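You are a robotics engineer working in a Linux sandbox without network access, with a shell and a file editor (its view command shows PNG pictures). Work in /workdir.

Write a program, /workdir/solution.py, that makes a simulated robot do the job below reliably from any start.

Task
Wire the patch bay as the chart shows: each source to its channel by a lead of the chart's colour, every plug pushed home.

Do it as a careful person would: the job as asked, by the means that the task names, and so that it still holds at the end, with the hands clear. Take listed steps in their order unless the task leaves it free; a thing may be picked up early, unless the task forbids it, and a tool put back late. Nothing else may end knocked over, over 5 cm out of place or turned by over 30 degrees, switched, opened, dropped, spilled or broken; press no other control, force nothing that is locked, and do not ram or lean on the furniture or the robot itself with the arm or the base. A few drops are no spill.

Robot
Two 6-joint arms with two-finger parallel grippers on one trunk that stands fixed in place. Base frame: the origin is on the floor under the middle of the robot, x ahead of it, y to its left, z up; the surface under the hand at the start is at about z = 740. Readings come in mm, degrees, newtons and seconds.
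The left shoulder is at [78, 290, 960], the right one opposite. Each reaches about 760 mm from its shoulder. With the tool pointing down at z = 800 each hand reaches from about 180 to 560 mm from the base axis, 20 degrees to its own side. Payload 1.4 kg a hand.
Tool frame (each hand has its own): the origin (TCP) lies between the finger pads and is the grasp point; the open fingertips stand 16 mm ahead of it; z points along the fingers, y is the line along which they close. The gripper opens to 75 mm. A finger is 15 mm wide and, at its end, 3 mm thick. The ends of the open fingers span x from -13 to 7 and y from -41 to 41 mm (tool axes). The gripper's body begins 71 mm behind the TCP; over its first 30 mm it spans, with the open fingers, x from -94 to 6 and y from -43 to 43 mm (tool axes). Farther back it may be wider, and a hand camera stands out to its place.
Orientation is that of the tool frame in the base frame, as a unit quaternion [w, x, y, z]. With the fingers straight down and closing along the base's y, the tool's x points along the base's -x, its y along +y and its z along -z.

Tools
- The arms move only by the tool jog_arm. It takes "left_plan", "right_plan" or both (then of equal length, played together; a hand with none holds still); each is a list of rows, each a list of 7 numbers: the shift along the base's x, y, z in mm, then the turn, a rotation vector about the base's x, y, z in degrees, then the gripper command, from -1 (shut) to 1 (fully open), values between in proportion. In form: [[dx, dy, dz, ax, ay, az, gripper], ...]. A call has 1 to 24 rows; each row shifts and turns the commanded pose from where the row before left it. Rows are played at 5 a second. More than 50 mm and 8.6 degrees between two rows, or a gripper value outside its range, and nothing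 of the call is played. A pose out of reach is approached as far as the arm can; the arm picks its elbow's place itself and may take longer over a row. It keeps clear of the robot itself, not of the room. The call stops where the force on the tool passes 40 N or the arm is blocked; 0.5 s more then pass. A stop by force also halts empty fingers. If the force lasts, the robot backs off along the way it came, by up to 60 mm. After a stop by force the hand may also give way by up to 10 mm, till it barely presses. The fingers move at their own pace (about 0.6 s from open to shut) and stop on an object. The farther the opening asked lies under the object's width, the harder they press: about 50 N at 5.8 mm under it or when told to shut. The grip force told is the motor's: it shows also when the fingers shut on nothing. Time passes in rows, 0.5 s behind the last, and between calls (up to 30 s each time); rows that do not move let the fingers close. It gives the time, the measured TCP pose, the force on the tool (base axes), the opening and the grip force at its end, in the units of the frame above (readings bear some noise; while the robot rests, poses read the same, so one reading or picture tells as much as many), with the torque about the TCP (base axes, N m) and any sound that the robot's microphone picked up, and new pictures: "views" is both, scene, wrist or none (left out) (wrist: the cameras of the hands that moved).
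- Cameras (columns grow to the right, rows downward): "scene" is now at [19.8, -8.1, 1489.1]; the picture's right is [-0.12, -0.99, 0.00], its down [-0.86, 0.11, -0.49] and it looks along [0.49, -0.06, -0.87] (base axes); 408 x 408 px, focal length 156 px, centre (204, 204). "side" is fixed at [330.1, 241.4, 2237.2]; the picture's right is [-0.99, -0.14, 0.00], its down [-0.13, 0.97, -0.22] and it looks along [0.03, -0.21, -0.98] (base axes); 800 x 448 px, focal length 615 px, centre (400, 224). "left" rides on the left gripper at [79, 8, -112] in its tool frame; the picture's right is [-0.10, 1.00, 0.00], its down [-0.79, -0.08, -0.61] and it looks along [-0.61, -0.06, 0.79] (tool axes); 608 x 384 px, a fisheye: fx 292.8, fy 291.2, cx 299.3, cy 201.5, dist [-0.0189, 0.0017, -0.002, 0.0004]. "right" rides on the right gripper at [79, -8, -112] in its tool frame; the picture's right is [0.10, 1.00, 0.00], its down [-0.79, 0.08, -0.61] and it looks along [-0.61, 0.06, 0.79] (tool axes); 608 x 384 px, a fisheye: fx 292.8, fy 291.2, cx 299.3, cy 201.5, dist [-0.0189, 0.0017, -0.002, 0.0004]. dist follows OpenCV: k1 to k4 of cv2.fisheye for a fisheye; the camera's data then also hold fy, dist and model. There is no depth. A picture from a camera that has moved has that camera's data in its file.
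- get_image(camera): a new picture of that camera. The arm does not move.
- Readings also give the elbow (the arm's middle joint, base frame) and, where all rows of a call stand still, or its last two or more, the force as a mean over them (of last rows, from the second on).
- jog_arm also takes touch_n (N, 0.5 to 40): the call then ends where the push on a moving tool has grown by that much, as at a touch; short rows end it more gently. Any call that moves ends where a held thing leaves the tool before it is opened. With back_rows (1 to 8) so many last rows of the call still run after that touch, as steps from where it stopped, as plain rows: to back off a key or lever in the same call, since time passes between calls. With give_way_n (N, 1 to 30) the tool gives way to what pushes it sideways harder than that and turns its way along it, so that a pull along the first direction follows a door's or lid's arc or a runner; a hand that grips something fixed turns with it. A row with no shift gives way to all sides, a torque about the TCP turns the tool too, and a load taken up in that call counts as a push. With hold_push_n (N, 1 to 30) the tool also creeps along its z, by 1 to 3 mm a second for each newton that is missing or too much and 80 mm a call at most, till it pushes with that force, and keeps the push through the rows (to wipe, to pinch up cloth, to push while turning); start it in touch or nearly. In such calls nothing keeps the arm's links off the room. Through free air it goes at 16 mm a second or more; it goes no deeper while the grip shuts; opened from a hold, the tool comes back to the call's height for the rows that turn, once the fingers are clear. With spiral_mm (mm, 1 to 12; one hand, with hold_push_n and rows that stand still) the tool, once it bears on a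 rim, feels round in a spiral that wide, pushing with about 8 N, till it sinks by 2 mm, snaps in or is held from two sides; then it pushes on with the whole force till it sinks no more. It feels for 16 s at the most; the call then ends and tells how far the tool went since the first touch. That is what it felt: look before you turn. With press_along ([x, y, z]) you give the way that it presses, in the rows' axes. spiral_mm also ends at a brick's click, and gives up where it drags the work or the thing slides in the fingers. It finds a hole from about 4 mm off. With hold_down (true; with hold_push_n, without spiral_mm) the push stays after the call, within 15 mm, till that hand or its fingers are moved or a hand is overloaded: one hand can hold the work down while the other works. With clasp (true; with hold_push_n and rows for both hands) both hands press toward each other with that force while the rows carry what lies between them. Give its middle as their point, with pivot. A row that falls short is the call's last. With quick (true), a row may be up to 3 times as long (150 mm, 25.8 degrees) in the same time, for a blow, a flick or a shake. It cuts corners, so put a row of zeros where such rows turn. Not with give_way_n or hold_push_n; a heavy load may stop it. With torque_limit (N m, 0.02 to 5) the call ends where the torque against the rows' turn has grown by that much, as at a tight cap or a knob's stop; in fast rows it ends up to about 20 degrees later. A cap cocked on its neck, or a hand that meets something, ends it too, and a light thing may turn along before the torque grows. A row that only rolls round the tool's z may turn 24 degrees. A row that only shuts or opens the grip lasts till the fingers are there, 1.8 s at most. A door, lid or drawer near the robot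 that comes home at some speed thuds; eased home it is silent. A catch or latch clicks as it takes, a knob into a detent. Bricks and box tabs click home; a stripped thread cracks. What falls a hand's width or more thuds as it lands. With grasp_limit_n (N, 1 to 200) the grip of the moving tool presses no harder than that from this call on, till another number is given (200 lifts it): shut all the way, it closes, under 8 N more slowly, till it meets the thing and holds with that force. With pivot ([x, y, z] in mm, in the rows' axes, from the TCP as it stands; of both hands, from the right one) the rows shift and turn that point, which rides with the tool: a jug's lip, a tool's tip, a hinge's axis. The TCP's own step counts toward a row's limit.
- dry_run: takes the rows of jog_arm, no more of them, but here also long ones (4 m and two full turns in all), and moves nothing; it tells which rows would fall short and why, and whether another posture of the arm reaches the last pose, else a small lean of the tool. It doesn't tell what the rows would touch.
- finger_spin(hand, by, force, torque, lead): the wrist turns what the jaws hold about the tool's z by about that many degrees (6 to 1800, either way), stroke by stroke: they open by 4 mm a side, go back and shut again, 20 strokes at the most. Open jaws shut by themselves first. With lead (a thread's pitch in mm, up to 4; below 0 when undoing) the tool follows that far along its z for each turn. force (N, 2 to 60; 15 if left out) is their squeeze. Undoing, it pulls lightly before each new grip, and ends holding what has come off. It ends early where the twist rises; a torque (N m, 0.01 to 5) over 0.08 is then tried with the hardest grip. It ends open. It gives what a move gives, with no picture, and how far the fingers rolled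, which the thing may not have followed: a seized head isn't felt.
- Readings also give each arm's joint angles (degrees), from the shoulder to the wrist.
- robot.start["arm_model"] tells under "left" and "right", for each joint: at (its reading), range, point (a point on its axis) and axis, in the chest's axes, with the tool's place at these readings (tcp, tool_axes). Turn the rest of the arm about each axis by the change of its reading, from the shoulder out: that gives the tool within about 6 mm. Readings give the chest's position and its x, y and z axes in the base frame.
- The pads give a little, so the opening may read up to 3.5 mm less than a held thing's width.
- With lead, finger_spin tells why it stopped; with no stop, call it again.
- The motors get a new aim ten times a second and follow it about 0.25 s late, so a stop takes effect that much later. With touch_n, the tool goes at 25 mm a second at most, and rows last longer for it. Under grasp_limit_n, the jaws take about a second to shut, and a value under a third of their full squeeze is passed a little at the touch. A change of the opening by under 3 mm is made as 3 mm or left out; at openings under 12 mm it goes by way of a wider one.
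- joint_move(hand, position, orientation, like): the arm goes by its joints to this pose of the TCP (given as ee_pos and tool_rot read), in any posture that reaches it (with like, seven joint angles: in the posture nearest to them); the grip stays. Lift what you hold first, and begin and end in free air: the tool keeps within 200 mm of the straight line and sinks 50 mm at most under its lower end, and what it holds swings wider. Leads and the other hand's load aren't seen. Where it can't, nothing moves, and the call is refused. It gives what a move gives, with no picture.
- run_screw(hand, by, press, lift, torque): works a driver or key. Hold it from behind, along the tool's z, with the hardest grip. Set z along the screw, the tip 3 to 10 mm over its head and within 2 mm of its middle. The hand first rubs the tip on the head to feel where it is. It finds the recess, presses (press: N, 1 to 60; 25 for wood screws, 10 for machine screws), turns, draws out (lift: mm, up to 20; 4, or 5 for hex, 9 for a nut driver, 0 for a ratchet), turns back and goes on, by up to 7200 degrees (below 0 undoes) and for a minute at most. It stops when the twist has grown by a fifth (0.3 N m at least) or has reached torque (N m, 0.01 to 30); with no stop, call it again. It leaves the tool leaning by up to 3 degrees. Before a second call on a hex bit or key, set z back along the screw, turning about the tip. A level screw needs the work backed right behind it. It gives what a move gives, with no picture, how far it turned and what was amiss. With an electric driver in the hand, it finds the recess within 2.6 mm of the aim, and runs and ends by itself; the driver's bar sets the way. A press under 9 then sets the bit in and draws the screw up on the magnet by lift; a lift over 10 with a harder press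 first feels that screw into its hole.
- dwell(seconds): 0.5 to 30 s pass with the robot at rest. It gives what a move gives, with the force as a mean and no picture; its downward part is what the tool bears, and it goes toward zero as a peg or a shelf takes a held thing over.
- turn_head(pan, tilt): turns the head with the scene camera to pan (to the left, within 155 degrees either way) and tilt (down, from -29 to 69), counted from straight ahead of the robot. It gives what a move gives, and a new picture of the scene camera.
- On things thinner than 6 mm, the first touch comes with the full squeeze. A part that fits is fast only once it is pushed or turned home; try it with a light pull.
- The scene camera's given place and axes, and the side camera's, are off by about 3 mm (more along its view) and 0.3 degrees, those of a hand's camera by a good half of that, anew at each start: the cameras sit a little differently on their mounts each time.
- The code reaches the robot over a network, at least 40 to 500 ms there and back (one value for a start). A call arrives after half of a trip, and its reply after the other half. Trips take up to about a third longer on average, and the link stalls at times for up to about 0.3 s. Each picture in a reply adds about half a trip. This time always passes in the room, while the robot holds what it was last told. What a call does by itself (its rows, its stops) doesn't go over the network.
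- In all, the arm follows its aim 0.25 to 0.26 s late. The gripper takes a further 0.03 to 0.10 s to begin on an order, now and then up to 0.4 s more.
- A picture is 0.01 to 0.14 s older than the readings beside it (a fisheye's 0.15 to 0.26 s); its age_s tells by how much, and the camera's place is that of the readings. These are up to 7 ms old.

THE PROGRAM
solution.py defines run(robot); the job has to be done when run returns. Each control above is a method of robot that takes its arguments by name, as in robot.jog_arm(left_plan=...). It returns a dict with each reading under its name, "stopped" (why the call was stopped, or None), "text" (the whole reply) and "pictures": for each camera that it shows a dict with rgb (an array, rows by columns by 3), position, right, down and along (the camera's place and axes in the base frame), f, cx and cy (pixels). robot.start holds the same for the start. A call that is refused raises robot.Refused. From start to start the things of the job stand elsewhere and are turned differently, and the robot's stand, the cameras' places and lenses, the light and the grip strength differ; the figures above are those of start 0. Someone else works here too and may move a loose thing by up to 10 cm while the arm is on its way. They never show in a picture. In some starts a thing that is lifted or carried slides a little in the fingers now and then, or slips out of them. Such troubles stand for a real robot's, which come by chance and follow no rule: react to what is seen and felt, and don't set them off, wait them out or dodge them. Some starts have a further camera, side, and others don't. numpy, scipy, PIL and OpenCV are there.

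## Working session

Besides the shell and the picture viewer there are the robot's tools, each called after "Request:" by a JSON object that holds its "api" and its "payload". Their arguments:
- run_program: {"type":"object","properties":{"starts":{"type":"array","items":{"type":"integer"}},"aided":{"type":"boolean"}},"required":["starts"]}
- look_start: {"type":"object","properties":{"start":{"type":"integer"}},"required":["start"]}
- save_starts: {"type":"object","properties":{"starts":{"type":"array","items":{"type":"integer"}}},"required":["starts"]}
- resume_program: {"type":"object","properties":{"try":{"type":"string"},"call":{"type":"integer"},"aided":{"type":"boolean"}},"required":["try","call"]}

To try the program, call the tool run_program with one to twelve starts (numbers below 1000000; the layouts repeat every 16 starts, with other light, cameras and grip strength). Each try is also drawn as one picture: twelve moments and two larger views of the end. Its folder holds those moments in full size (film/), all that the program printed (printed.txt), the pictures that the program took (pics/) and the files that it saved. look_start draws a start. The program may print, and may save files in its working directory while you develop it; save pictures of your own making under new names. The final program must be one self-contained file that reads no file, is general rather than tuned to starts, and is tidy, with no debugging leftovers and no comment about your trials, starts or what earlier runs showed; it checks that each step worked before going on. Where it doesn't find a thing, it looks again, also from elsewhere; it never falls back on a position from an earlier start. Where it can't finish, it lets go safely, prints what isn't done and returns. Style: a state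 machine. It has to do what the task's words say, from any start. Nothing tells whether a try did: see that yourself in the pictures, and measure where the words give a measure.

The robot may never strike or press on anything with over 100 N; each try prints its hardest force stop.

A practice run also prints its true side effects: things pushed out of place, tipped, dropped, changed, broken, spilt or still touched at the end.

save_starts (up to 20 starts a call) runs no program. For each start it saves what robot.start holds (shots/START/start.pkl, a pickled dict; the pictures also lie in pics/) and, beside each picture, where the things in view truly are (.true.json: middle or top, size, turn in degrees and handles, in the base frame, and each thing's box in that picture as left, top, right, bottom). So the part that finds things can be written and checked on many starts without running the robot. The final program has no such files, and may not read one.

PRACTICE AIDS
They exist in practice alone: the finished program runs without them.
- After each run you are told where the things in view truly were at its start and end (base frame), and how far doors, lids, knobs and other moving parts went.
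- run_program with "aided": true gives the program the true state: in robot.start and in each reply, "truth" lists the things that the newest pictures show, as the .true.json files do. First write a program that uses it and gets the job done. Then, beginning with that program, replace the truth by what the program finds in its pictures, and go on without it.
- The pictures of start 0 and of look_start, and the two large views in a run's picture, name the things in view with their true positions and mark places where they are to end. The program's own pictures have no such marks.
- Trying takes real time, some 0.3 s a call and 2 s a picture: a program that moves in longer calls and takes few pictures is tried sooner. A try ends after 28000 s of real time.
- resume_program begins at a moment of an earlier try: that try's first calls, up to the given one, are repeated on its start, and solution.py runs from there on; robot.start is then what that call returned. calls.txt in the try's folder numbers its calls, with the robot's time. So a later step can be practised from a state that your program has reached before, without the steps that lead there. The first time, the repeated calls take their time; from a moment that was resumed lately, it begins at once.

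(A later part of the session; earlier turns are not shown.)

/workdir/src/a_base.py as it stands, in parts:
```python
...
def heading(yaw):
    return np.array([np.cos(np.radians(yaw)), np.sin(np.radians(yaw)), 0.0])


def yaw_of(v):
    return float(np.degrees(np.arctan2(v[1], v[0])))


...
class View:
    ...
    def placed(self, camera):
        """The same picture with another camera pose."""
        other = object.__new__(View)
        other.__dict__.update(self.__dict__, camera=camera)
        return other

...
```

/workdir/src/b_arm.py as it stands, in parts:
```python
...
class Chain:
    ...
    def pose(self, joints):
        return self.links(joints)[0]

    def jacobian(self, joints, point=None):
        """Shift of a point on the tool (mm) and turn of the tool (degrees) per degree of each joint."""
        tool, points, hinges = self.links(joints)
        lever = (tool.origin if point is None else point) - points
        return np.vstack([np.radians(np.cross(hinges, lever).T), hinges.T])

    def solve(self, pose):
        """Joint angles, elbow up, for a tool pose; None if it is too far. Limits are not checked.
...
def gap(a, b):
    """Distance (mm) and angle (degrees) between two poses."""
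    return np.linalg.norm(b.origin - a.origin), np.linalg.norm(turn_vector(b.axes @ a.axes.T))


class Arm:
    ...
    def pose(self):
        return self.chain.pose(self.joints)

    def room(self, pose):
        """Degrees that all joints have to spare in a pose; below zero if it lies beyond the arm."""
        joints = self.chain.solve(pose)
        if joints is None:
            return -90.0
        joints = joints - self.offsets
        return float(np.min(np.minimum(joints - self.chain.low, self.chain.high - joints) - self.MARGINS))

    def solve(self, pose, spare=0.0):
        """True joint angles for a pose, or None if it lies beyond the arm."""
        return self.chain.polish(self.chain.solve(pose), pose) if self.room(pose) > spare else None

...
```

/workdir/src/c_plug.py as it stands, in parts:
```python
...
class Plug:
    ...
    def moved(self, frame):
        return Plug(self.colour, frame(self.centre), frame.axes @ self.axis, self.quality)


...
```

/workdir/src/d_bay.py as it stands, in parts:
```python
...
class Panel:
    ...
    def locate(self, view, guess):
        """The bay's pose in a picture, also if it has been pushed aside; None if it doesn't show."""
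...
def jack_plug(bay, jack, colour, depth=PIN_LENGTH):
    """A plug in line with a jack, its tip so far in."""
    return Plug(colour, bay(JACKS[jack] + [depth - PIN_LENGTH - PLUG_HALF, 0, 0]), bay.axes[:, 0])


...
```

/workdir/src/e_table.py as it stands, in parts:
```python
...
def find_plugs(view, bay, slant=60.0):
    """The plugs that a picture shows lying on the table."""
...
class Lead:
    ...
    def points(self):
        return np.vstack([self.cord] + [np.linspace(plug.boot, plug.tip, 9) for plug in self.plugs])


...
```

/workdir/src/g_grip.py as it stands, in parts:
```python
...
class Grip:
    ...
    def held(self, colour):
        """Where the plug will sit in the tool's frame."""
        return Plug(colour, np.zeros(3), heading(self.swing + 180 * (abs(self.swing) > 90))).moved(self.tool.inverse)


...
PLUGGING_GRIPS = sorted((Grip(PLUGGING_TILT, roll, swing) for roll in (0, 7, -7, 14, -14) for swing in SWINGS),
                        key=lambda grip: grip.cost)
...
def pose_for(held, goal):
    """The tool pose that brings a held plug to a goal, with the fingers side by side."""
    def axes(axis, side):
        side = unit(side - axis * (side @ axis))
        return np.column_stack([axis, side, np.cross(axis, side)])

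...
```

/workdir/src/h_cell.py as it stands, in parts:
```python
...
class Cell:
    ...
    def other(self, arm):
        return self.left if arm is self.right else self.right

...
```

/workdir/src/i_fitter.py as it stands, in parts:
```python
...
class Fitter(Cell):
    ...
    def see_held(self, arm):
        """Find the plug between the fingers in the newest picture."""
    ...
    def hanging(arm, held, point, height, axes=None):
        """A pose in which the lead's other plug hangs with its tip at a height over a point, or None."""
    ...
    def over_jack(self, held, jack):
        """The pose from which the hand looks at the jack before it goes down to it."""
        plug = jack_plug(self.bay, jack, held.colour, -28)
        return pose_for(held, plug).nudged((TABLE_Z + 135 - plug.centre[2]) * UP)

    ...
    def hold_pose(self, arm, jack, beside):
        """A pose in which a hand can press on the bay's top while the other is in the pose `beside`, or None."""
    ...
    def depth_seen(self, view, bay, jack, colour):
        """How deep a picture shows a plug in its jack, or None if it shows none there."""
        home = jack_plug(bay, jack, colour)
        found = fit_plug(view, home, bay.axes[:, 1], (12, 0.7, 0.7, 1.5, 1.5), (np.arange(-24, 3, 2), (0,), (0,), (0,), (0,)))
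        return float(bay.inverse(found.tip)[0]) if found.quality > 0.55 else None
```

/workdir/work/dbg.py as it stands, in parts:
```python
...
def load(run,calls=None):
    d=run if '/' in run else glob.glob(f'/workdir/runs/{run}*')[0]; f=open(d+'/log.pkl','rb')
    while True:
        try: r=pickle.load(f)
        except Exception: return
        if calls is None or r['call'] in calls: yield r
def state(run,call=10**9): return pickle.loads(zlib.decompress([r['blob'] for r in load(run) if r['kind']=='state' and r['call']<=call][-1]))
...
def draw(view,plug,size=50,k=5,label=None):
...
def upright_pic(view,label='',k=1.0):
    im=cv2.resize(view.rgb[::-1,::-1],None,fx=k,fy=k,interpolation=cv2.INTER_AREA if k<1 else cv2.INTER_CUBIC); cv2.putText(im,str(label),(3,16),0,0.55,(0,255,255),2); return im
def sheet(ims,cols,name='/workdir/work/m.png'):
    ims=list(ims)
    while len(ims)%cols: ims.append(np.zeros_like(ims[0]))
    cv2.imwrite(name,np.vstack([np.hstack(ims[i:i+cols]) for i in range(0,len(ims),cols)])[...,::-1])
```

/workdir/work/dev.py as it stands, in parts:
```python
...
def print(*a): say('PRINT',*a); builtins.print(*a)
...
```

Request:
{"api": "run_program", "payload": {"starts": [0,3,6,9,10]}}

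```text
start 0: the program crashed; ended at 45 s after 13 calls; force stops 0; side effects: none; picture: runs/013_start0/film.png
truly, at the start (base frame, mm): red patch lead middle [504.0, 341.0, 743.0]; red patch plug middle [540.0, 241.0, 747.0], turned 129.0 degrees; red patch plug middle [501.0, 234.0, 747.0], turned 145.0 degrees; red patch lead middle [337.0, -376.0, 743.0]; red patch plug middle [333.0, -269.0, 747.0], turned 132.0 degrees; red patch plug middle [294.0, -278.0, 747.0], turned 159.0 degrees; red patch lead middle [636.0, -510.0, 743.0]; red patch plug middle [659.0, -406.0, 747.0], turned 117.0 degrees; red patch plug middle [620.0, -404.0, 747.0], turned 144.0 degrees; blue patch lead middle [337.0, 304.0, 743.0]; blue patch plug middle [335.0, 197.0, 747.0], turned 0.0 degrees; blue patch plug middle [296.0, 205.0, 747.0], turned 110.0 degrees; blue patch lead middle [541.0, -471.0, 743.0]; blue patch plug middle [562.0, -367.0, 747.0], turned 15.0 degrees; blue patch plug middle [522.0, -366.0, 747.0], turned 108.0 degrees; blue patch lead middle [392.0, -82.0, 743.0]
truly, at the end (base frame, mm): red patch lead middle [504.0, 341.0, 743.0]; red patch plug middle [540.0, 241.0, 747.0], turned 129.0 degrees; red patch plug middle [501.0, 234.0, 747.0], turned 145.0 degrees; red patch lead middle [337.0, -376.0, 743.0]; red patch plug middle [333.0, -269.0, 747.0], turned 132.0 degrees; red patch plug middle [294.0, -278.0, 747.0], turned 159.0 degrees; red patch lead middle [636.0, -510.0, 743.0]; red patch plug middle [659.0, -406.0, 747.0], turned 117.0 degrees; red patch plug middle [620.0, -404.0, 747.0], turned 144.0 degrees; blue patch lead middle [337.0, 304.0, 743.0]; blue patch plug middle [335.0, 197.0, 747.0], turned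 0.0 degrees; blue patch plug middle [296.0, 205.0, 747.0], turned 110.0 degrees; blue patch lead middle [541.0, -471.0, 743.0]; blue patch plug middle [562.0, -367.0, 747.0], turned 15.0 degrees; blue patch plug middle [522.0, -366.0, 747.0], turned 108.0 degrees; blue patch lead middle [392.0, -82.0, 743.0]
Traceback (most recent call last):
  File "solution.py", line 1481, in run
    lead,p,g=best(c,R,[l for l in c.leads if l.colour==col and len(l.plugs)==2 and c.bay.inverse(l.plugs[0].centre)[1]<-150])
             ~~~~^^^^^^^^^^^^^^^^^^^^^^^^^^^^^^^^^^^^^^^^^^^^^^^^^^^^^^^^^^^^^^^^^^^^^^^^^^^^^^^^^^^^^^^^^^^^^^^^^^^^^^^^^^^^
  File "solution.py", line 1476, in best
    o=min(o,key=lambda x:x[:3]); return leads[o[1]],o[3],o[4]
ValueError: min() iterable argument is empty

start 3: the program crashed; ended at 44 s after 13 calls; force stops 0; side effects: none; picture: runs/013_start3/film.png
truly, at the start (base frame, mm): red patch lead middle [514.0, 350.0, 743.0]; red patch plug middle [540.0, 247.0, 747.0], turned 50.0 degrees; red patch plug middle [500.0, 244.0, 747.0], turned 168.0 degrees; red patch lead middle [329.0, -291.0, 743.0]; red patch plug middle [369.0, -191.0, 747.0], turned 108.0 degrees; red patch plug middle [330.0, -184.0, 747.0], turned 135.0 degrees; red patch lead middle [625.0, -451.0, 743.0]; red patch plug middle [667.0, -352.0, 747.0], turned 106.0 degrees; red patch plug middle [628.0, -344.0, 747.0], turned 133.0 degrees; blue patch lead middle [385.0, 324.0, 743.0]; blue patch plug middle [382.0, 218.0, 747.0], turned -7.0 degrees; blue patch plug middle [343.0, 224.0, 747.0], turned 155.0 degrees; blue patch lead middle [542.0, -421.0, 743.0]; blue patch plug middle [553.0, -315.0, 747.0], turned 20.0 degrees; blue patch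 plug middle [514.0, -318.0, 747.0], turned 113.0 degrees; blue patch lead middle [334.0, -35.0, 743.0]
truly, at the end (base frame, mm): red patch lead middle [514.0, 350.0, 743.0]; red patch plug middle [540.0, 247.0, 747.0], turned 50.0 degrees; red patch plug middle [500.0, 244.0, 747.0], turned 168.0 degrees; red patch lead middle [329.0, -291.0, 743.0]; red patch plug middle [369.0, -191.0, 747.0], turned 108.0 degrees; red patch plug middle [330.0, -184.0, 747.0], turned 135.0 degrees; red patch lead middle [625.0, -451.0, 743.0]; red patch plug middle [667.0, -352.0, 747.0], turned 106.0 degrees; red patch plug middle [628.0, -344.0, 747.0], turned 133.0 degrees; blue patch lead middle [385.0, 324.0, 743.0]; blue patch plug middle [382.0, 218.0, 747.0], turned -7.0 degrees; blue patch plug middle [343.0, 224.0, 747.0], turned 155.0 degrees; blue patch lead middle [542.0, -421.0, 743.0]; blue patch plug middle [553.0, -315.0, 747.0], turned 20.0 degrees; blue patch plug middle [514.0, -318.0, 747.0], turned 113.0 degrees; blue patch lead middle [334.0, -35.0, 743.0]
Traceback (most recent call last):
  File "solution.py", line 1481, in run
    lead,p,g=best(c,R,[l for l in c.leads if l.colour==col and len(l.plugs)==2 and c.bay.inverse(l.plugs[0].centre)[1]<-150])
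             ~~~~^^^^^^^^^^^^^^^^^^^^^^^^^^^^^^^^^^^^^^^^^^^^^^^^^^^^^^^^^^^^^^^^^^^^^^^^^^^^^^^^^^^^^^^^^^^^^^^^^^^^^^^^^^^^
  File "solution.py", line 1476, in best
    o=min(o,key=lambda x:x[:3]); return leads[o[1]],o[3],o[4]
ValueError: min() iterable argument is empty

start 6: the program crashed; ended at 107 s after 33 calls; force stops 0; side effects: none; picture: runs/013_start6/film.png
truly, at the start (base frame, mm): red patch lead middle [575.0, 193.0, 743.0]; red patch plug middle [595.0, 88.0, 747.0], turned 130.0 degrees; red patch plug middle [555.0, 88.0, 747.0], turned 128.0 degrees; red patch lead middle [440.0, -463.0, 743.0]; red patch plug middle [433.0, -354.0, 747.0], turned 34.0 degrees; red patch plug middle [395.0, -368.0, 747.0], turned -175.0 degrees; red patch lead middle [634.0, -577.0, 745.0]; red patch plug middle [704.0, -496.0, 747.0], turned 148.0 degrees; red patch plug middle [684.0, -486.0, 747.0], turned 142.0 degrees; blue patch lead middle [380.0, 142.0, 743.0]; blue patch plug middle [412.0, 40.0, 747.0], turned 18.0 degrees; blue patch plug middle [372.0, 35.0, 747.0], turned 128.0 degrees; blue patch lead middle [579.0, -607.0, 745.0]; blue patch plug middle [593.0, -505.0, 747.0], turned 5.0 degrees; blue patch plug middle [559.0, -499.0, 747.0], turned 1.0 degrees; blue patch lead middle [457.0, -175.0, 743.0]
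truly, at the end (base frame, mm): red patch lead middle [575.0, 193.0, 743.0]; red patch plug middle [595.0, 88.0, 747.0], turned 130.0 degrees; red patch plug middle [555.0, 88.0, 747.0], turned 128.0 degrees; red patch lead middle [366.0, -250.0, 753.0]; red patch plug middle [462.0, -269.0, 774.0], turned -91.0 degrees; red patch plug middle [418.0, -341.0, 747.0], turned -152.0 degrees; red patch lead middle [634.0, -577.0, 745.0]; red patch plug middle [704.0, -496.0, 747.0], turned 148.0 degrees; red patch plug middle [684.0, -486.0, 747.0], turned 142.0 degrees; blue patch lead middle [380.0, 142.0, 743.0]; blue patch plug middle [412.0, 40.0, 747.0], turned 18.0 degrees; blue patch plug middle [372.0, 35.0, 747.0], turned 128.0 degrees; blue patch lead middle [579.0, -607.0, 745.0]; blue patch plug middle [593.0, -505.0, 747.0], turned 5.0 degrees; blue patch plug middle [559.0, -499.0, 747.0], turned 1.0 degrees; blue patch lead middle [457.0, -175.0, 743.0]
Traceback (most recent call last):
  File "solution.py", line 1491, in run
    p=c.at_jack(R,j,-6); R.settle(p.nudged(np.zeros(3),c.seen_bay.axes@[0,*tw],p(R.held.tip)),c.seen_bay.axes[:,0],look=True)
                         ~~~~~~~~^^^^^^^^^^^^^^^^^^^^^^^^^^^^^^^^^^^^^^^^^^^^^^^^^^^^^^^^^^^^^^^^^^^^^^^^^^^^^^^^^^^^^^^^^^^^
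  File "solution.py", line 436, in settle
    self.play(self.aims_for(there + ahead), **options)
    ~~~~~~~~~^^^^^^^^^^^^^^^^^^^^^^^^^^^^^^^^^^^^^^^^^
  File "solution.py", line 376, in play
    raise Setback(f"the {self.hand} arm: {reply['stopped']}")
sol.Setback: the right arm: stopped in row 6 (right hand): the held thing left the tool; the commanded pose is now the measured one

start 9: the program crashed; ended at 44 s after 13 calls; force stops 0; side effects: none; picture: runs/013_start9/film.png
truly, at the start (base frame, mm): red patch lead middle [531.0, 194.0, 743.0]; red patch plug middle [549.0, 89.0, 747.0], turned 118.0 degrees; red patch plug middle [509.0, 90.0, 747.0], turned 135.0 degrees; red patch lead middle [335.0, -464.0, 743.0]; red patch plug middle [332.0, -357.0, 747.0], turned 136.0 degrees; red patch plug middle [293.0, -365.0, 747.0], turned 144.0 degrees; red patch lead middle [641.0, -578.0, 743.0]; red patch plug middle [663.0, -473.0, 747.0], turned 118.0 degrees; red patch plug middle [623.0, -473.0, 747.0], turned 144.0 degrees; blue patch lead middle [417.0, 72.0, 743.0]; blue patch plug middle [412.0, -35.0, 747.0], turned -2.0 degrees; blue patch plug middle [373.0, -25.0, 747.0], turned 108.0 degrees; blue patch lead middle [527.0, -617.0, 743.0]; blue patch plug middle [564.0, -517.0, 747.0], turned 6.0 degrees; blue patch plug middle [524.0, -510.0, 747.0], turned 99.0 degrees; blue patch lead middle [375.0, -305.0, 743.0]
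truly, at the end (base frame, mm): red patch lead middle [531.0, 194.0, 743.0]; red patch plug middle [549.0, 89.0, 747.0], turned 118.0 degrees; red patch plug middle [509.0, 90.0, 747.0], turned 135.0 degrees; red patch lead middle [335.0, -464.0, 743.0]; red patch plug middle [332.0, -357.0, 747.0], turned 136.0 degrees; red patch plug middle [293.0, -365.0, 747.0], turned 144.0 degrees; red patch lead middle [641.0, -578.0, 743.0]; red patch plug middle [663.0, -473.0, 747.0], turned 118.0 degrees; red patch plug middle [623.0, -473.0, 747.0], turned 144.0 degrees; blue patch lead middle [417.0, 72.0, 743.0]; blue patch plug middle [412.0, -35.0, 747.0], turned -2.0 degrees; blue patch plug middle [373.0, -25.0, 747.0], turned 108.0 degrees; blue patch lead middle [527.0, -617.0, 743.0]; blue patch plug middle [564.0, -517.0, 747.0], turned 6.0 degrees; blue patch plug middle [524.0, -510.0, 747.0], turned 99.0 degrees; blue patch lead middle [375.0, -305.0, 743.0]
Traceback (most recent call last):
  File "solution.py", line 1481, in run
    lead,p,g=best(c,R,[l for l in c.leads if l.colour==col and len(l.plugs)==2 and c.bay.inverse(l.plugs[0].centre)[1]<-150])
             ~~~~^^^^^^^^^^^^^^^^^^^^^^^^^^^^^^^^^^^^^^^^^^^^^^^^^^^^^^^^^^^^^^^^^^^^^^^^^^^^^^^^^^^^^^^^^^^^^^^^^^^^^^^^^^^^
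  File "solution.py", line 1476, in best
    o=min(o,key=lambda x:x[:3]); return leads[o[1]],o[3],o[4]
ValueError: min() iterable argument is empty

start 10: the program crashed; ended at 45 s after 13 calls; force stops 0; side effects: none; picture: runs/013_start10/film.png
truly, at the start (base frame, mm): red patch lead middle [524.0, 401.0, 747.0]; red patch plug middle [567.0, 307.0, 747.0], turned -151.0 degrees; red patch plug middle [528.0, 299.0, 748.0], turned -163.0 degrees; red patch lead middle [445.0, -248.0, 743.0]; red patch plug middle [452.0, -141.0, 747.0], turned 126.0 degrees; red patch plug middle [413.0, -146.0, 747.0], turned 132.0 degrees; red patch lead middle [663.0, -417.0, 743.0]; red patch plug middle [677.0, -310.0, 747.0], turned 23.0 degrees; red patch plug middle [645.0, -313.0, 747.0], turned 7.0 degrees; blue patch lead middle [379.0, 346.0, 745.0]; blue patch plug middle [384.0, 240.0, 747.0], turned 174.0 degrees; blue patch plug middle [353.0, 242.0, 747.0], turned 175.0 degrees; blue patch lead middle [575.0, -373.0, 743.0]; blue patch plug middle [595.0, -268.0, 747.0], turned 12.0 degrees; blue patch plug middle [555.0, -268.0, 747.0], turned 110.0 degrees; blue patch lead middle [399.0, -20.0, 743.0]
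truly, at the end (base frame, mm): red patch lead middle [524.0, 401.0, 747.0]; red patch plug middle [567.0, 307.0, 747.0], turned -151.0 degrees; red patch plug middle [528.0, 299.0, 748.0], turned -163.0 degrees; red patch lead middle [445.0, -248.0, 743.0]; red patch plug middle [452.0, -141.0, 747.0], turned 126.0 degrees; red patch plug middle [413.0, -146.0, 747.0], turned 132.0 degrees; red patch lead middle [663.0, -417.0, 743.0]; red patch plug middle [677.0, -310.0, 747.0], turned 23.0 degrees; red patch plug middle [645.0, -313.0, 747.0], turned 7.0 degrees; blue patch lead middle [379.0, 346.0, 745.0]; blue patch plug middle [384.0, 240.0, 747.0], turned 174.0 degrees; blue patch plug middle [353.0, 242.0, 747.0], turned 175.0 degrees; blue patch lead middle [575.0, -373.0, 743.0]; blue patch plug middle [595.0, -268.0, 747.0], turned 12.0 degrees; blue patch plug middle [555.0, -268.0, 747.0], turned 110.0 degrees; blue patch lead middle [399.0, -20.0, 743.0]
Traceback (most recent call last):
  File "solution.py", line 1481, in run
    lead,p,g=best(c,R,[l for l in c.leads if l.colour==col and len(l.plugs)==2 and c.bay.inverse(l.plugs[0].centre)[1]<-150])
             ~~~~^^^^^^^^^^^^^^^^^^^^^^^^^^^^^^^^^^^^^^^^^^^^^^^^^^^^^^^^^^^^^^^^^^^^^^^^^^^^^^^^^^^^^^^^^^^^^^^^^^^^^^^^^^^^
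  File "solution.py", line 1476, in best
    o=min(o,key=lambda x:x[:3]); return leads[o[1]],o[3],o[4]
ValueError: min() iterable argument is empty
```

```bash
cd /workdir && for s in 0 3 9 10; do grep -h "LEADS\|cal " runs/013_start$s/out.txt; done; grep -A100 "^\[13 " runs/013_start6/out.txt | cut -c1-200 | sed 's/_run_module_as_main\///; s/_run_code\///'; python - <<'E'
exec(open('/workdir/work/dbg.py').read())
sheet([upright_pic([r for r in load('013_start%d'%s,(13,)) if r['kind']=='call'][0]['view'],s) for s in (0,3,9,10)],2)
E
```

```text
[11 38s] cal [469.2 -89.3 740. ] -3.2132273163422282
[13 45s] LEADS r(281,-289,103)/(320,-279,103) y(399,-373,96)
[11 37s] cal [487.5 -34.6 740. ] 0.5972815460813525
[13 43s] LEADS r(323,-191,81) r(362,-197,81) y(435,-327,94)
[11 37s] cal [ 486.7 -176.   740. ] 0.2542188099022171
[13 44s] LEADS b(443,-212,65)/(406,-195,66) r(303,-362,102)/(343,-352,102) y(431,-476,68)
[11 38s] cal [505.2  -0.8 740. ] 4.0147629552146675
[13 45s] LEADS y(480,-277,92)/(441,-278,91) r(441,-154,95)/(402,-159,96)
[13 48s]   r survey/look_from/travel/move [ 424.4 -510.2  938.3] [ 0.1 -0.3 -0.4] lag [ 0.3  1.6 -1.7  1.   0.3 -0.7] F [-7.56, 3.45, -2.63] w 0.0 PIC  
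[13 48s] LEADS r(435,-366,106)/(397,-378,107) y(467,-488,93)
[14 54s]   r pick/travel/move [ 436.6 -368.9  801.8] [87.1 41.9 14.4] lag [ 0.2  1.1  0.4 -0.7 -0.9 -0.6] F [-1.27, 0.51, 1.74] w 36.0 PIC  
[15 56s]   r pick/settle [ 419.  -382.2  776.1] [87.5 41.6 14.3] lag [-0.3  1.5  0.2 -0.5 -1.1 -0.7] F [-0.3, 0.5, 2.0] w 36.0   
[16 58s]   r pick/move [ 420.  -378.9  763.3] [87.8 42.2 14.4] lag [ 0.5  2.2 -1.1 -1.5 -1.1 -0.6] F [-4.6, 0.4, 5.5] w 35.9   
[17 60s]   r pick/grip [ 421.5 -378.3  762.2] [88.  42.5 13.9] lag [ 0.4  2.  -1.  -1.2 -0.8 -0.4] F [-4.42, 1.31, 3.58] w 12.2   
[18 62s]   r pick/move [ 420.2 -382.   798.6] [87.5 41.7 14.6] lag [-0.2 -1.6 -0.8  0.8  0.3  0.4] F [0.63, 0.2, -2.89] w 12.1 PIC  
[18 62s] PICKED red [ 435.8 -366.2  746.8] 107 (42.0, 14, -20) w 12.1 [-1.3  3.2 -8.5] pitch -16.6 yaw -0.4 q 0.72
[19 65s]   r carry/move [ 454.  -423.5 1048.6] [19.5 50.8  4.6] lag [ 11.2   4.7 -11.3 -11.3  38.1  33.5] F [3.4, -2.0, 3.1] w 12.1   
[20 69s]   r carry/move [ 516.8 -449.2 1093.9] [-17.8  53.2   0.3] lag [ 0.5  0.8 -0.6 -2.   0.7  0.4] F [-4.92, 0.73, -3.14] w 12.1   
[21 75s]   r lay/move [ 408.1 -289.8  880.9] [ 5.1 56.7  0. ] lag [ 0.4  1.2 -1.1 -2.  -0.2 -0.3] F [-3.78, -0.07, 0.66] w 12.1 PIC  
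[22 78s]   r move [ 418.7 -290.1  782.6] [ 4.3 41.2  0.2] lag [ 0.3  1.   0.1 -1.   0.8  0.6] F [-1.0, -1.5, 2.8] w 12.1   
[22 78s] TRIAL (0, 0)
[23 81s]   r settle [ 438.  -289.2  783.5] [ 4.2 41.6  0.2] lag [ 0.4  1.1 -1.   0.6  0.8  0.5] F [-4.23, -1.26, 1.72] w 12.1 PIC  
[23 81s] TIP 15 [-16.3  -0.1  -7.4] held [-5.9  2.1 -1.8] pitch -0.9 yaw -0.7 q 0.78 dir [-3.1 -3.6] bay [ 501.9 -194.1  793.9] 5.2
[24 84s]   r settle [ 447.5 -289.4  788.3] [ 6.  43.5 -0.2] lag [ 0.3  1.  -1.   0.6  0.6  0.7] F [-3.89, -0.59, 1.44] w 12.1 PIC  
[24 84s] TIP 15 [-6.4  1.1 -1. ] held [-6.   2.1 -1.7] pitch -0.8 yaw -0.7 q 0.76 dir [0.2 0. ] bay [ 501.8 -194.7  793.8] 5.2
[25 86s]   r _run_code [ 454.2 -289.3  785.8] [ 5.8 42.   0.1] lag [ 0.5  1.5 -1.5 -0.1  0.7  0.6] F [-7.18, -1.36, 4.32] w 12.1 PIC  
[25 86s] TIP 15 [ 2.2  0.4 -0.3] held [-6.4  2.1 -1.4] pitch 1.4 yaw -0.6 q 0.79 dir [-0.1  2.3] bay [ 499.3 -194.8  791.5] 5.3
[26 89s]   r press [ 462.6 -288.5  787.1] [ 5.  42.3  0.2] lag [ 0.2  0.3 -2.2 -5.2  0.2  0.3] F [-7.85, -0.47, -0.13] w 12.1 PIC  
[26 89s] STEP 5 6 0
[26 89s] TIP 15 [10.9  0.3  0.2] held [-6.3  2.1 -1.5] pitch 0.6 yaw -0.4 q 0.79 dir [-0.4  1.6] bay [ 499.9 -195.2  791.9] 4.8
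[27 91s]   r press [ 468.4 -289.1  787.3] [ 5.1 42.6 -0.2] lag [ 0.3 -0.  -3.  -7.8  0.1  0.6] F [-9.15, -1.46, -0.04] w 12.1 PIC  
[27 91s] STEP 7 4 0
[27 91s] TIP 15 [16.3  0.3  0. ] held [-6.7  2.1 -1.5] pitch -0.3 yaw -0.2 q 0.79 dir [-0.2  0.6] bay [ 499.9 -196.1  791.1] 4.9
[28 96s]   r press [ 472.1 -289.7  789.1] [ 3.2 41.  -0.7] lag [ -0.    0.2  -1.6 -11.5  -1.    0.1] F [-5.78, -0.64, 2.03] w 12.1 PIC  
[28 96s] STEP 7 4 3
[28 96s] TIP 15 [19.2 -0.   0.1] held [-6.6  2.2 -1.4] pitch 0.1 yaw 0.3 q 0.80 dir [-0.8 -1.8] bay [ 502.  -197.6  792. ] 4.0
[29 98s]   r relax [ 472.2 -288.5  788.5] [ 3.6 41.2 -0.6] lag [-0.  -0.  -0.2 -0.  -0.1  0.1] F [-0.6, -0.2, 0.9] w 12.1   
[30 99s]   r relax [ 472.7 -287.7  788.9] [ 3.3 41.4 -0.1] lag [-0. -0. -0.  0. -0. -0.] F [0.7, -0.7, 1.1] w 12.1   
[31 101s]   r _run_code [ 459.5 -286.   792. ] [ 3.7 46.3  0.8] lag [-0.4 -3.6  1.2  4.7 -0.3 -1.2] F [16.16, 2.77, -17.48] w 12.2 PIC  
[31 101s] TIP 15 [19.5  1.5 -0.4] held [-5.1  2.1 -2.8] pitch -5.4 yaw -1.4 q 0.70 dir [ 3.4 -3.1] bay [ 497.  -194.9  796.6] 0.4
[31 101s] TRIAL (4, 0)
[32 104s]   r settle [ 440.4 -280.7  793.2] [ 1.7 45.3  1.4] lag [-0.6 -0.1 -0.8  2.9 -0.6 -1.9] F [1.08, 2.0, -3.34] w 11.9 PIC  
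[32 104s] TIP 15 [17.1  2.4 -1.4] held [-3.5  2.2 -5.3] pitch -5.7 yaw -1.0 q 0.68 dir [ 5.4 -5.2] bay [ 486.2 -191.1  795. ] -2.4
[33 107s]   r settle [ 419.8 -276.1  807.6] [-3.1 47.6  1.4] lag [-1.3  2.4 -2.8  4.1 -2.2 -4.4] F [-0.1, -0.4, -0.1] w 0.0 PIC stopped in row 6 (right hand): the held th
```

View /workdir/work/m.png

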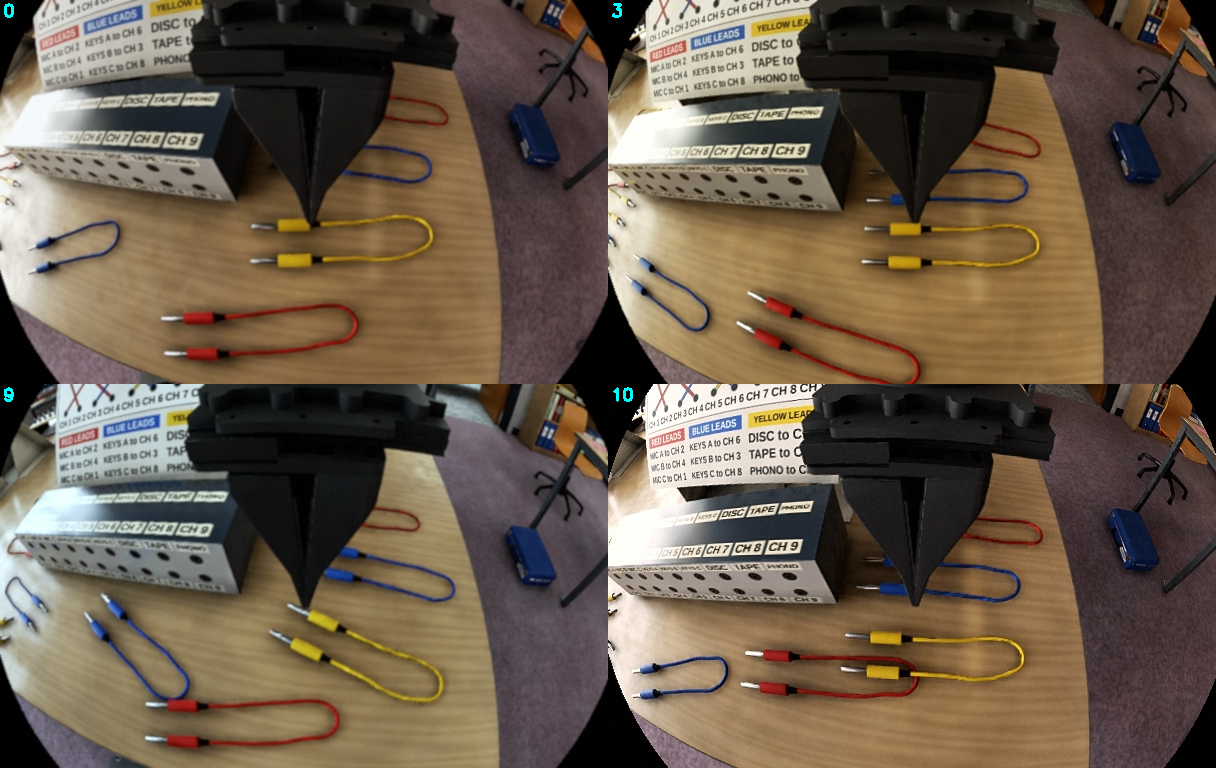

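```bash
cd /workdir && cat > work/t28.py <<'E'
exec(open('/workdir/work/dbg.py').read())
run='013_start6'; c=state(run); R=c.right; ims=[]
for r in load(run,(14,18,21,23,25,28,31,33)):
    if r['kind']=='call' and r['view'] is not None:
        if r['call']==14:
            ps=find_plugs(r['view'],c.bay,75); p=min(ps,key=lambda p:np.linalg.norm(p.centre-r['pose'].origin)); ims.append(draw(r['view'],p,50,4,'14')); print(p.centre,p.yaw); continue
        if r['call']==33:
            bay=c.panel.locate(r['view'],c.bay); d=c.depth_seen(r['view'],bay,15,'red'); print('depth',d); ims.append(draw(r['view'],jack_plug(bay,15,'red',d or 30),50,4,'33')); continue
        R.view=r['view']; R.width=12; c.see_held(R); q=R.held.moved(PLUGGING_GRIPS[0].tool)
        lab='%d %s p%.1f q%.2f'%(r['call'],np.round(q.centre,1),np.degrees(np.arcsin(q.axis[2])),q.quality); print(lab)
        ims.append(draw(r['view'].placed(R.mount),R.held,40,5,lab))
sheet(ims,4)
E
python work/t28.py
```

```text
[ 418.81 -361.    747.88] 108.12588773304418
18 [-1.5  3.2 -8.5] p-16.7 q0.71
21 [-4.1  2.1 -2.3] p-0.8 q0.72
23 [-6.3  2.1 -1.7] p-0.9 q0.77
25 [-6.1  2.1 -1.5] p1.4 q0.78
28 [-6.7  2.1 -1.3] p0.0 q0.79
31 [-5.2  2.1 -2.8] p-5.4 q0.70
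depth 18.480186040434432
```

View /workdir/work/m.png

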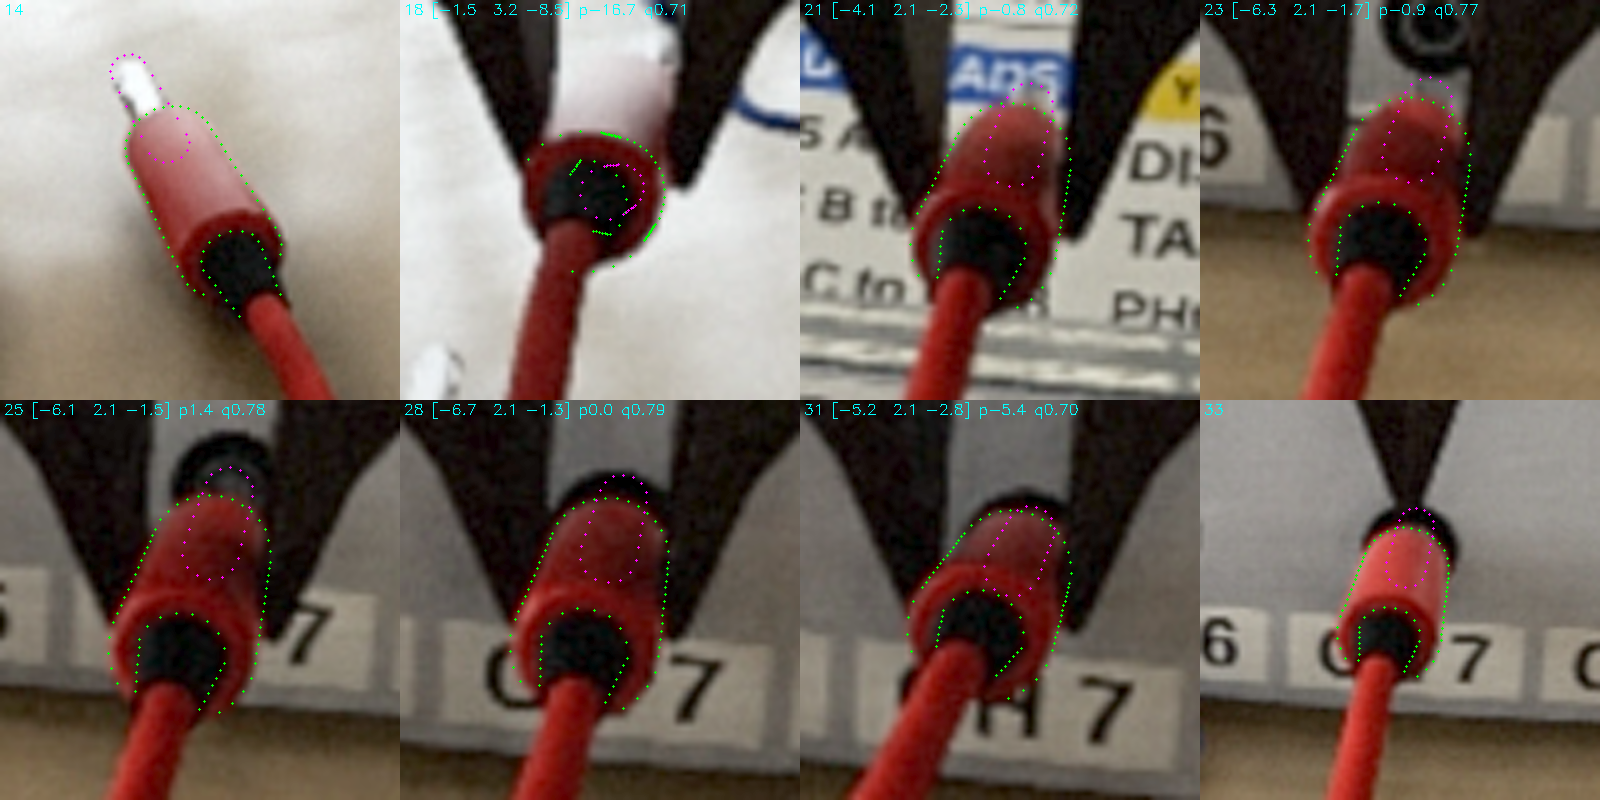

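```bash
cd /workdir && cat > work/t29.py <<'E'
exec(open('/workdir/work/dbg.py').read())
def strength(arm,pose,point,d):
    q=arm.solve(pose)
    J=arm.chain.jacobian(q,point); g=np.degrees(np.degrees(J[:3]).T@d/1000/arm.STIFFNESS); here=arm.chain.pose(q)
    for F in range(40,0,-1):
        aim=q+F*g
        if np.all(np.array(gap(here,arm.chain.pose(aim)))<arm.MOST_LAG) and np.all((aim>arm.chain.low+1)&(aim<arm.chain.high-1)): return F
for run in sorted(glob.glob('/workdir/runs/01[01]_*'),key=lambda r:state(r).bay.origin[1]):
    c0=state(run); c=object.__new__(Fitter); c.__dict__.update(c0.__dict__); c.filled={}
    out='%s bay %d %d %.0f'%(run.split('start')[-1],*c.bay.origin[:2],yaw_of(c.bay.axes[:,0]))
    for arm in (c.left,c.right):
        out+='\n   '+arm.hand[0]+' '
        held=PLUGGING_GRIPS[0].held('red')
        for j in range(18):
            goal=jack_plug(c.bay,j,'red',26); p=pose_for(held,goal); room=min(arm.room(p),arm.room(c.over_jack(held,j)),arm.room(pose_for(held,jack_plug(c.bay,j,'red',-24))))
            if room<0: out+='  -- '
            else: out+=' %2d%s '%(strength(arm,p,goal.tip,goal.axis),'H' if c.hold_pose(c.other(arm),j,p) is not None else '.')
            if j==8: out+='|'
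    print(out)
a=c.right
print(a.chain.hinges[0],a.chain.points[0],a.chain.low,a.chain.high)
held=PLUGGING_GRIPS[0].held('red')
for h in (60,25,-15,-100):
    print(h,[r for r in range(100,800,25) if c.hanging(a,held,a.chain.points[0]+r*heading(40),h) is not None])
E
python work/t29.py
```

```text
6 bay 500 -200 3
   l  27H  28H  28H   --   --   --   --   --   -- | 27H  27H  28H  27H   --   --   --   --   -- 
   r  25.  24H  24H  23H  22H  22H  22H  22H  23H | 25H  24H  23H  22H  21H  21H  21H  21H  22H 
11 bay 445 -186 -6
   l  25H  26H  27H  27H  28H   --   --   --   -- | 25H  26H  26H  27H  27H   --   --   --   -- 
   r  28.  27H  26H  25H  24H  23H  22H   --   -- | 27H  27H  26H  25H  24H  23H   --   --   -- 
9 bay 484 -176 0
   l  26H  27H  27H  28H   --   --   --   --   -- | 26H  26H  27H  27H   --   --   --   --   -- 
   r  26.  25H  25H  24H  23H  22H  22H  22H  22H | 26H  25H  24H  23H  22H  21H  21H  21H  21H 
2 bay 470 -142 -3
   l  25H  26H  26H  27H  28H  28H   --   --   -- | 24H  25H  26H  27H  27H  27H   --   --   -- 
   r  27.  27H  26H  25H  24H  23H  23H  22H  22H | 27H  26H  26H  25H  24H  23H  22H  21H  21H 
4 bay 485 -138 -0
   l  25H  26H  27H  27H  28H   --   --   --   -- | 25H  26H  26H  27H  27H   --   --   --   -- 
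   r  27.  26H  25H  25H  24H  23H  22H  22H  22H | 26H  26H  25H  24H  23H  22H  21H  21H  21H 
1 bay 459 -93 -1
   l  25H  26H  26H  27H  28H  28H  28H   --   -- | 24H  25H  26H  27H  27H  28H  27H   --   -- 
   r  28.  27H  27H  26H  25H  24H  23H  23H  22H | 28H  27H  26H  25H  25H  24H  23H  22H  21H 
0 bay 466 -89 -3
   l  24H  25H  26H  26H  27H  28H  28H   --   -- | 24H  24H  25H  26H  27H  27H  27H   --   -- 
   r  28.  28H  27H  26H  26H  25H  24H  23H  22H | 28H  27H  27H  26H  25H  24H  23H  22H  21H 
8 bay 450 -76 2
   l  25H  26H  27H  28H  28H  29H  29H   --   -- | 25H  26H  27H  27H  28H  28H  28H   --   -- 
   r  28.  27H  27H  26H  25H  24H  23H  23H  22H | 27H  27H  26H  25H  24H  24H  23H  22H  21H 
3 bay 484 -32 1
   l  24H  25H  25H  26H  27H  27H  28H  28H   -- | 23H  24H  25H  26H  26H  27H  28H  27H   -- 
   r  28.  27H  27H  26H  25H  25H  24H  23H  22H | 27H  27H  26H  26H  25H  24H  23H  22H  21H 
7 bay 463 -19 -3
   l  23H  24H  25H  25H  26H  27H  27H  28H   -- | 22H  23H  24H  25H  26H  26H  27H  28H  27H 
   r  28.  29H  28H  28H  27H  26H  25H  24H  23H | 28H  28H  28H  27H  26H  26H  25H  24H  23H 
13 bay 449 -18 -3
   l  23H  24H  25H  26H  26H  27H  28H  28H  28. | 22H  23H  24H  25H  26H  27H  27H  28H  27H 
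   r  29.  29H  28H  28H  27H  26H  25H  24H  23H | 28H  28H  28H  27H  27H  26H  25H  24H  23H 
12 bay 445 -18 -6
   l  23H  23H  24H  25H  26H  27H  27H  28H  28. | 22H  23H  24H  25H  25H  26H  27H  27H  27H 
   r  29.  29H  29H  28H  28H  27H  26H  25H  24H | 28H  29H  29H  28H  27H  27H  26H  25H  23H 
10 bay 502 0 4
   l  24H  24H  25H  26H  27H  27H  28H  28.   -- | 23H  24H  25H  26H  26H  27H  27H  27H   -- 
   r  27.  27H  26H  26H  25H  24H  24H  23H  22H | 27H  27H  26H  25H  25H  24H  23H  22H  21H 
5 bay 466 5 4
   l  24H  25H  26H  27H  27H  28H  28H  29H   -- | 23H  24H  25H  26H  27H  27H  28H  28H   -- 
   r  28.  28H  27H  26H  26H  25H  24H  23H  23H | 27H  27H  27H  26H  25H  24H  24H  23H  22H 
[0. 0. 1.] [  59.82 -300.08  919.1 ] [-148.  -88.    2.  -88.    2. -118.] [173. 118. 175.  88. 178. 118.]
60 [100, 125, 150, 175, 200, 225, 250, 275, 300, 325, 350, 375, 400, 425, 450, 475, 500, 525, 550, 575]
25 [100, 125, 150, 175, 200, 225, 250, 275, 300, 325, 350, 375, 400, 425, 450, 475, 500, 525, 550, 575, 600, 625]
-15 [100, 125, 150, 175, 200, 225, 250, 275, 300, 325, 350, 375, 400, 425, 450, 475, 500, 525, 550, 575, 600, 625]
-100 [100, 125, 150, 175, 200, 225, 250, 275, 300, 325, 350, 375, 400, 425, 450, 475, 500, 525, 550, 575, 600, 625, 650, 675]
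```

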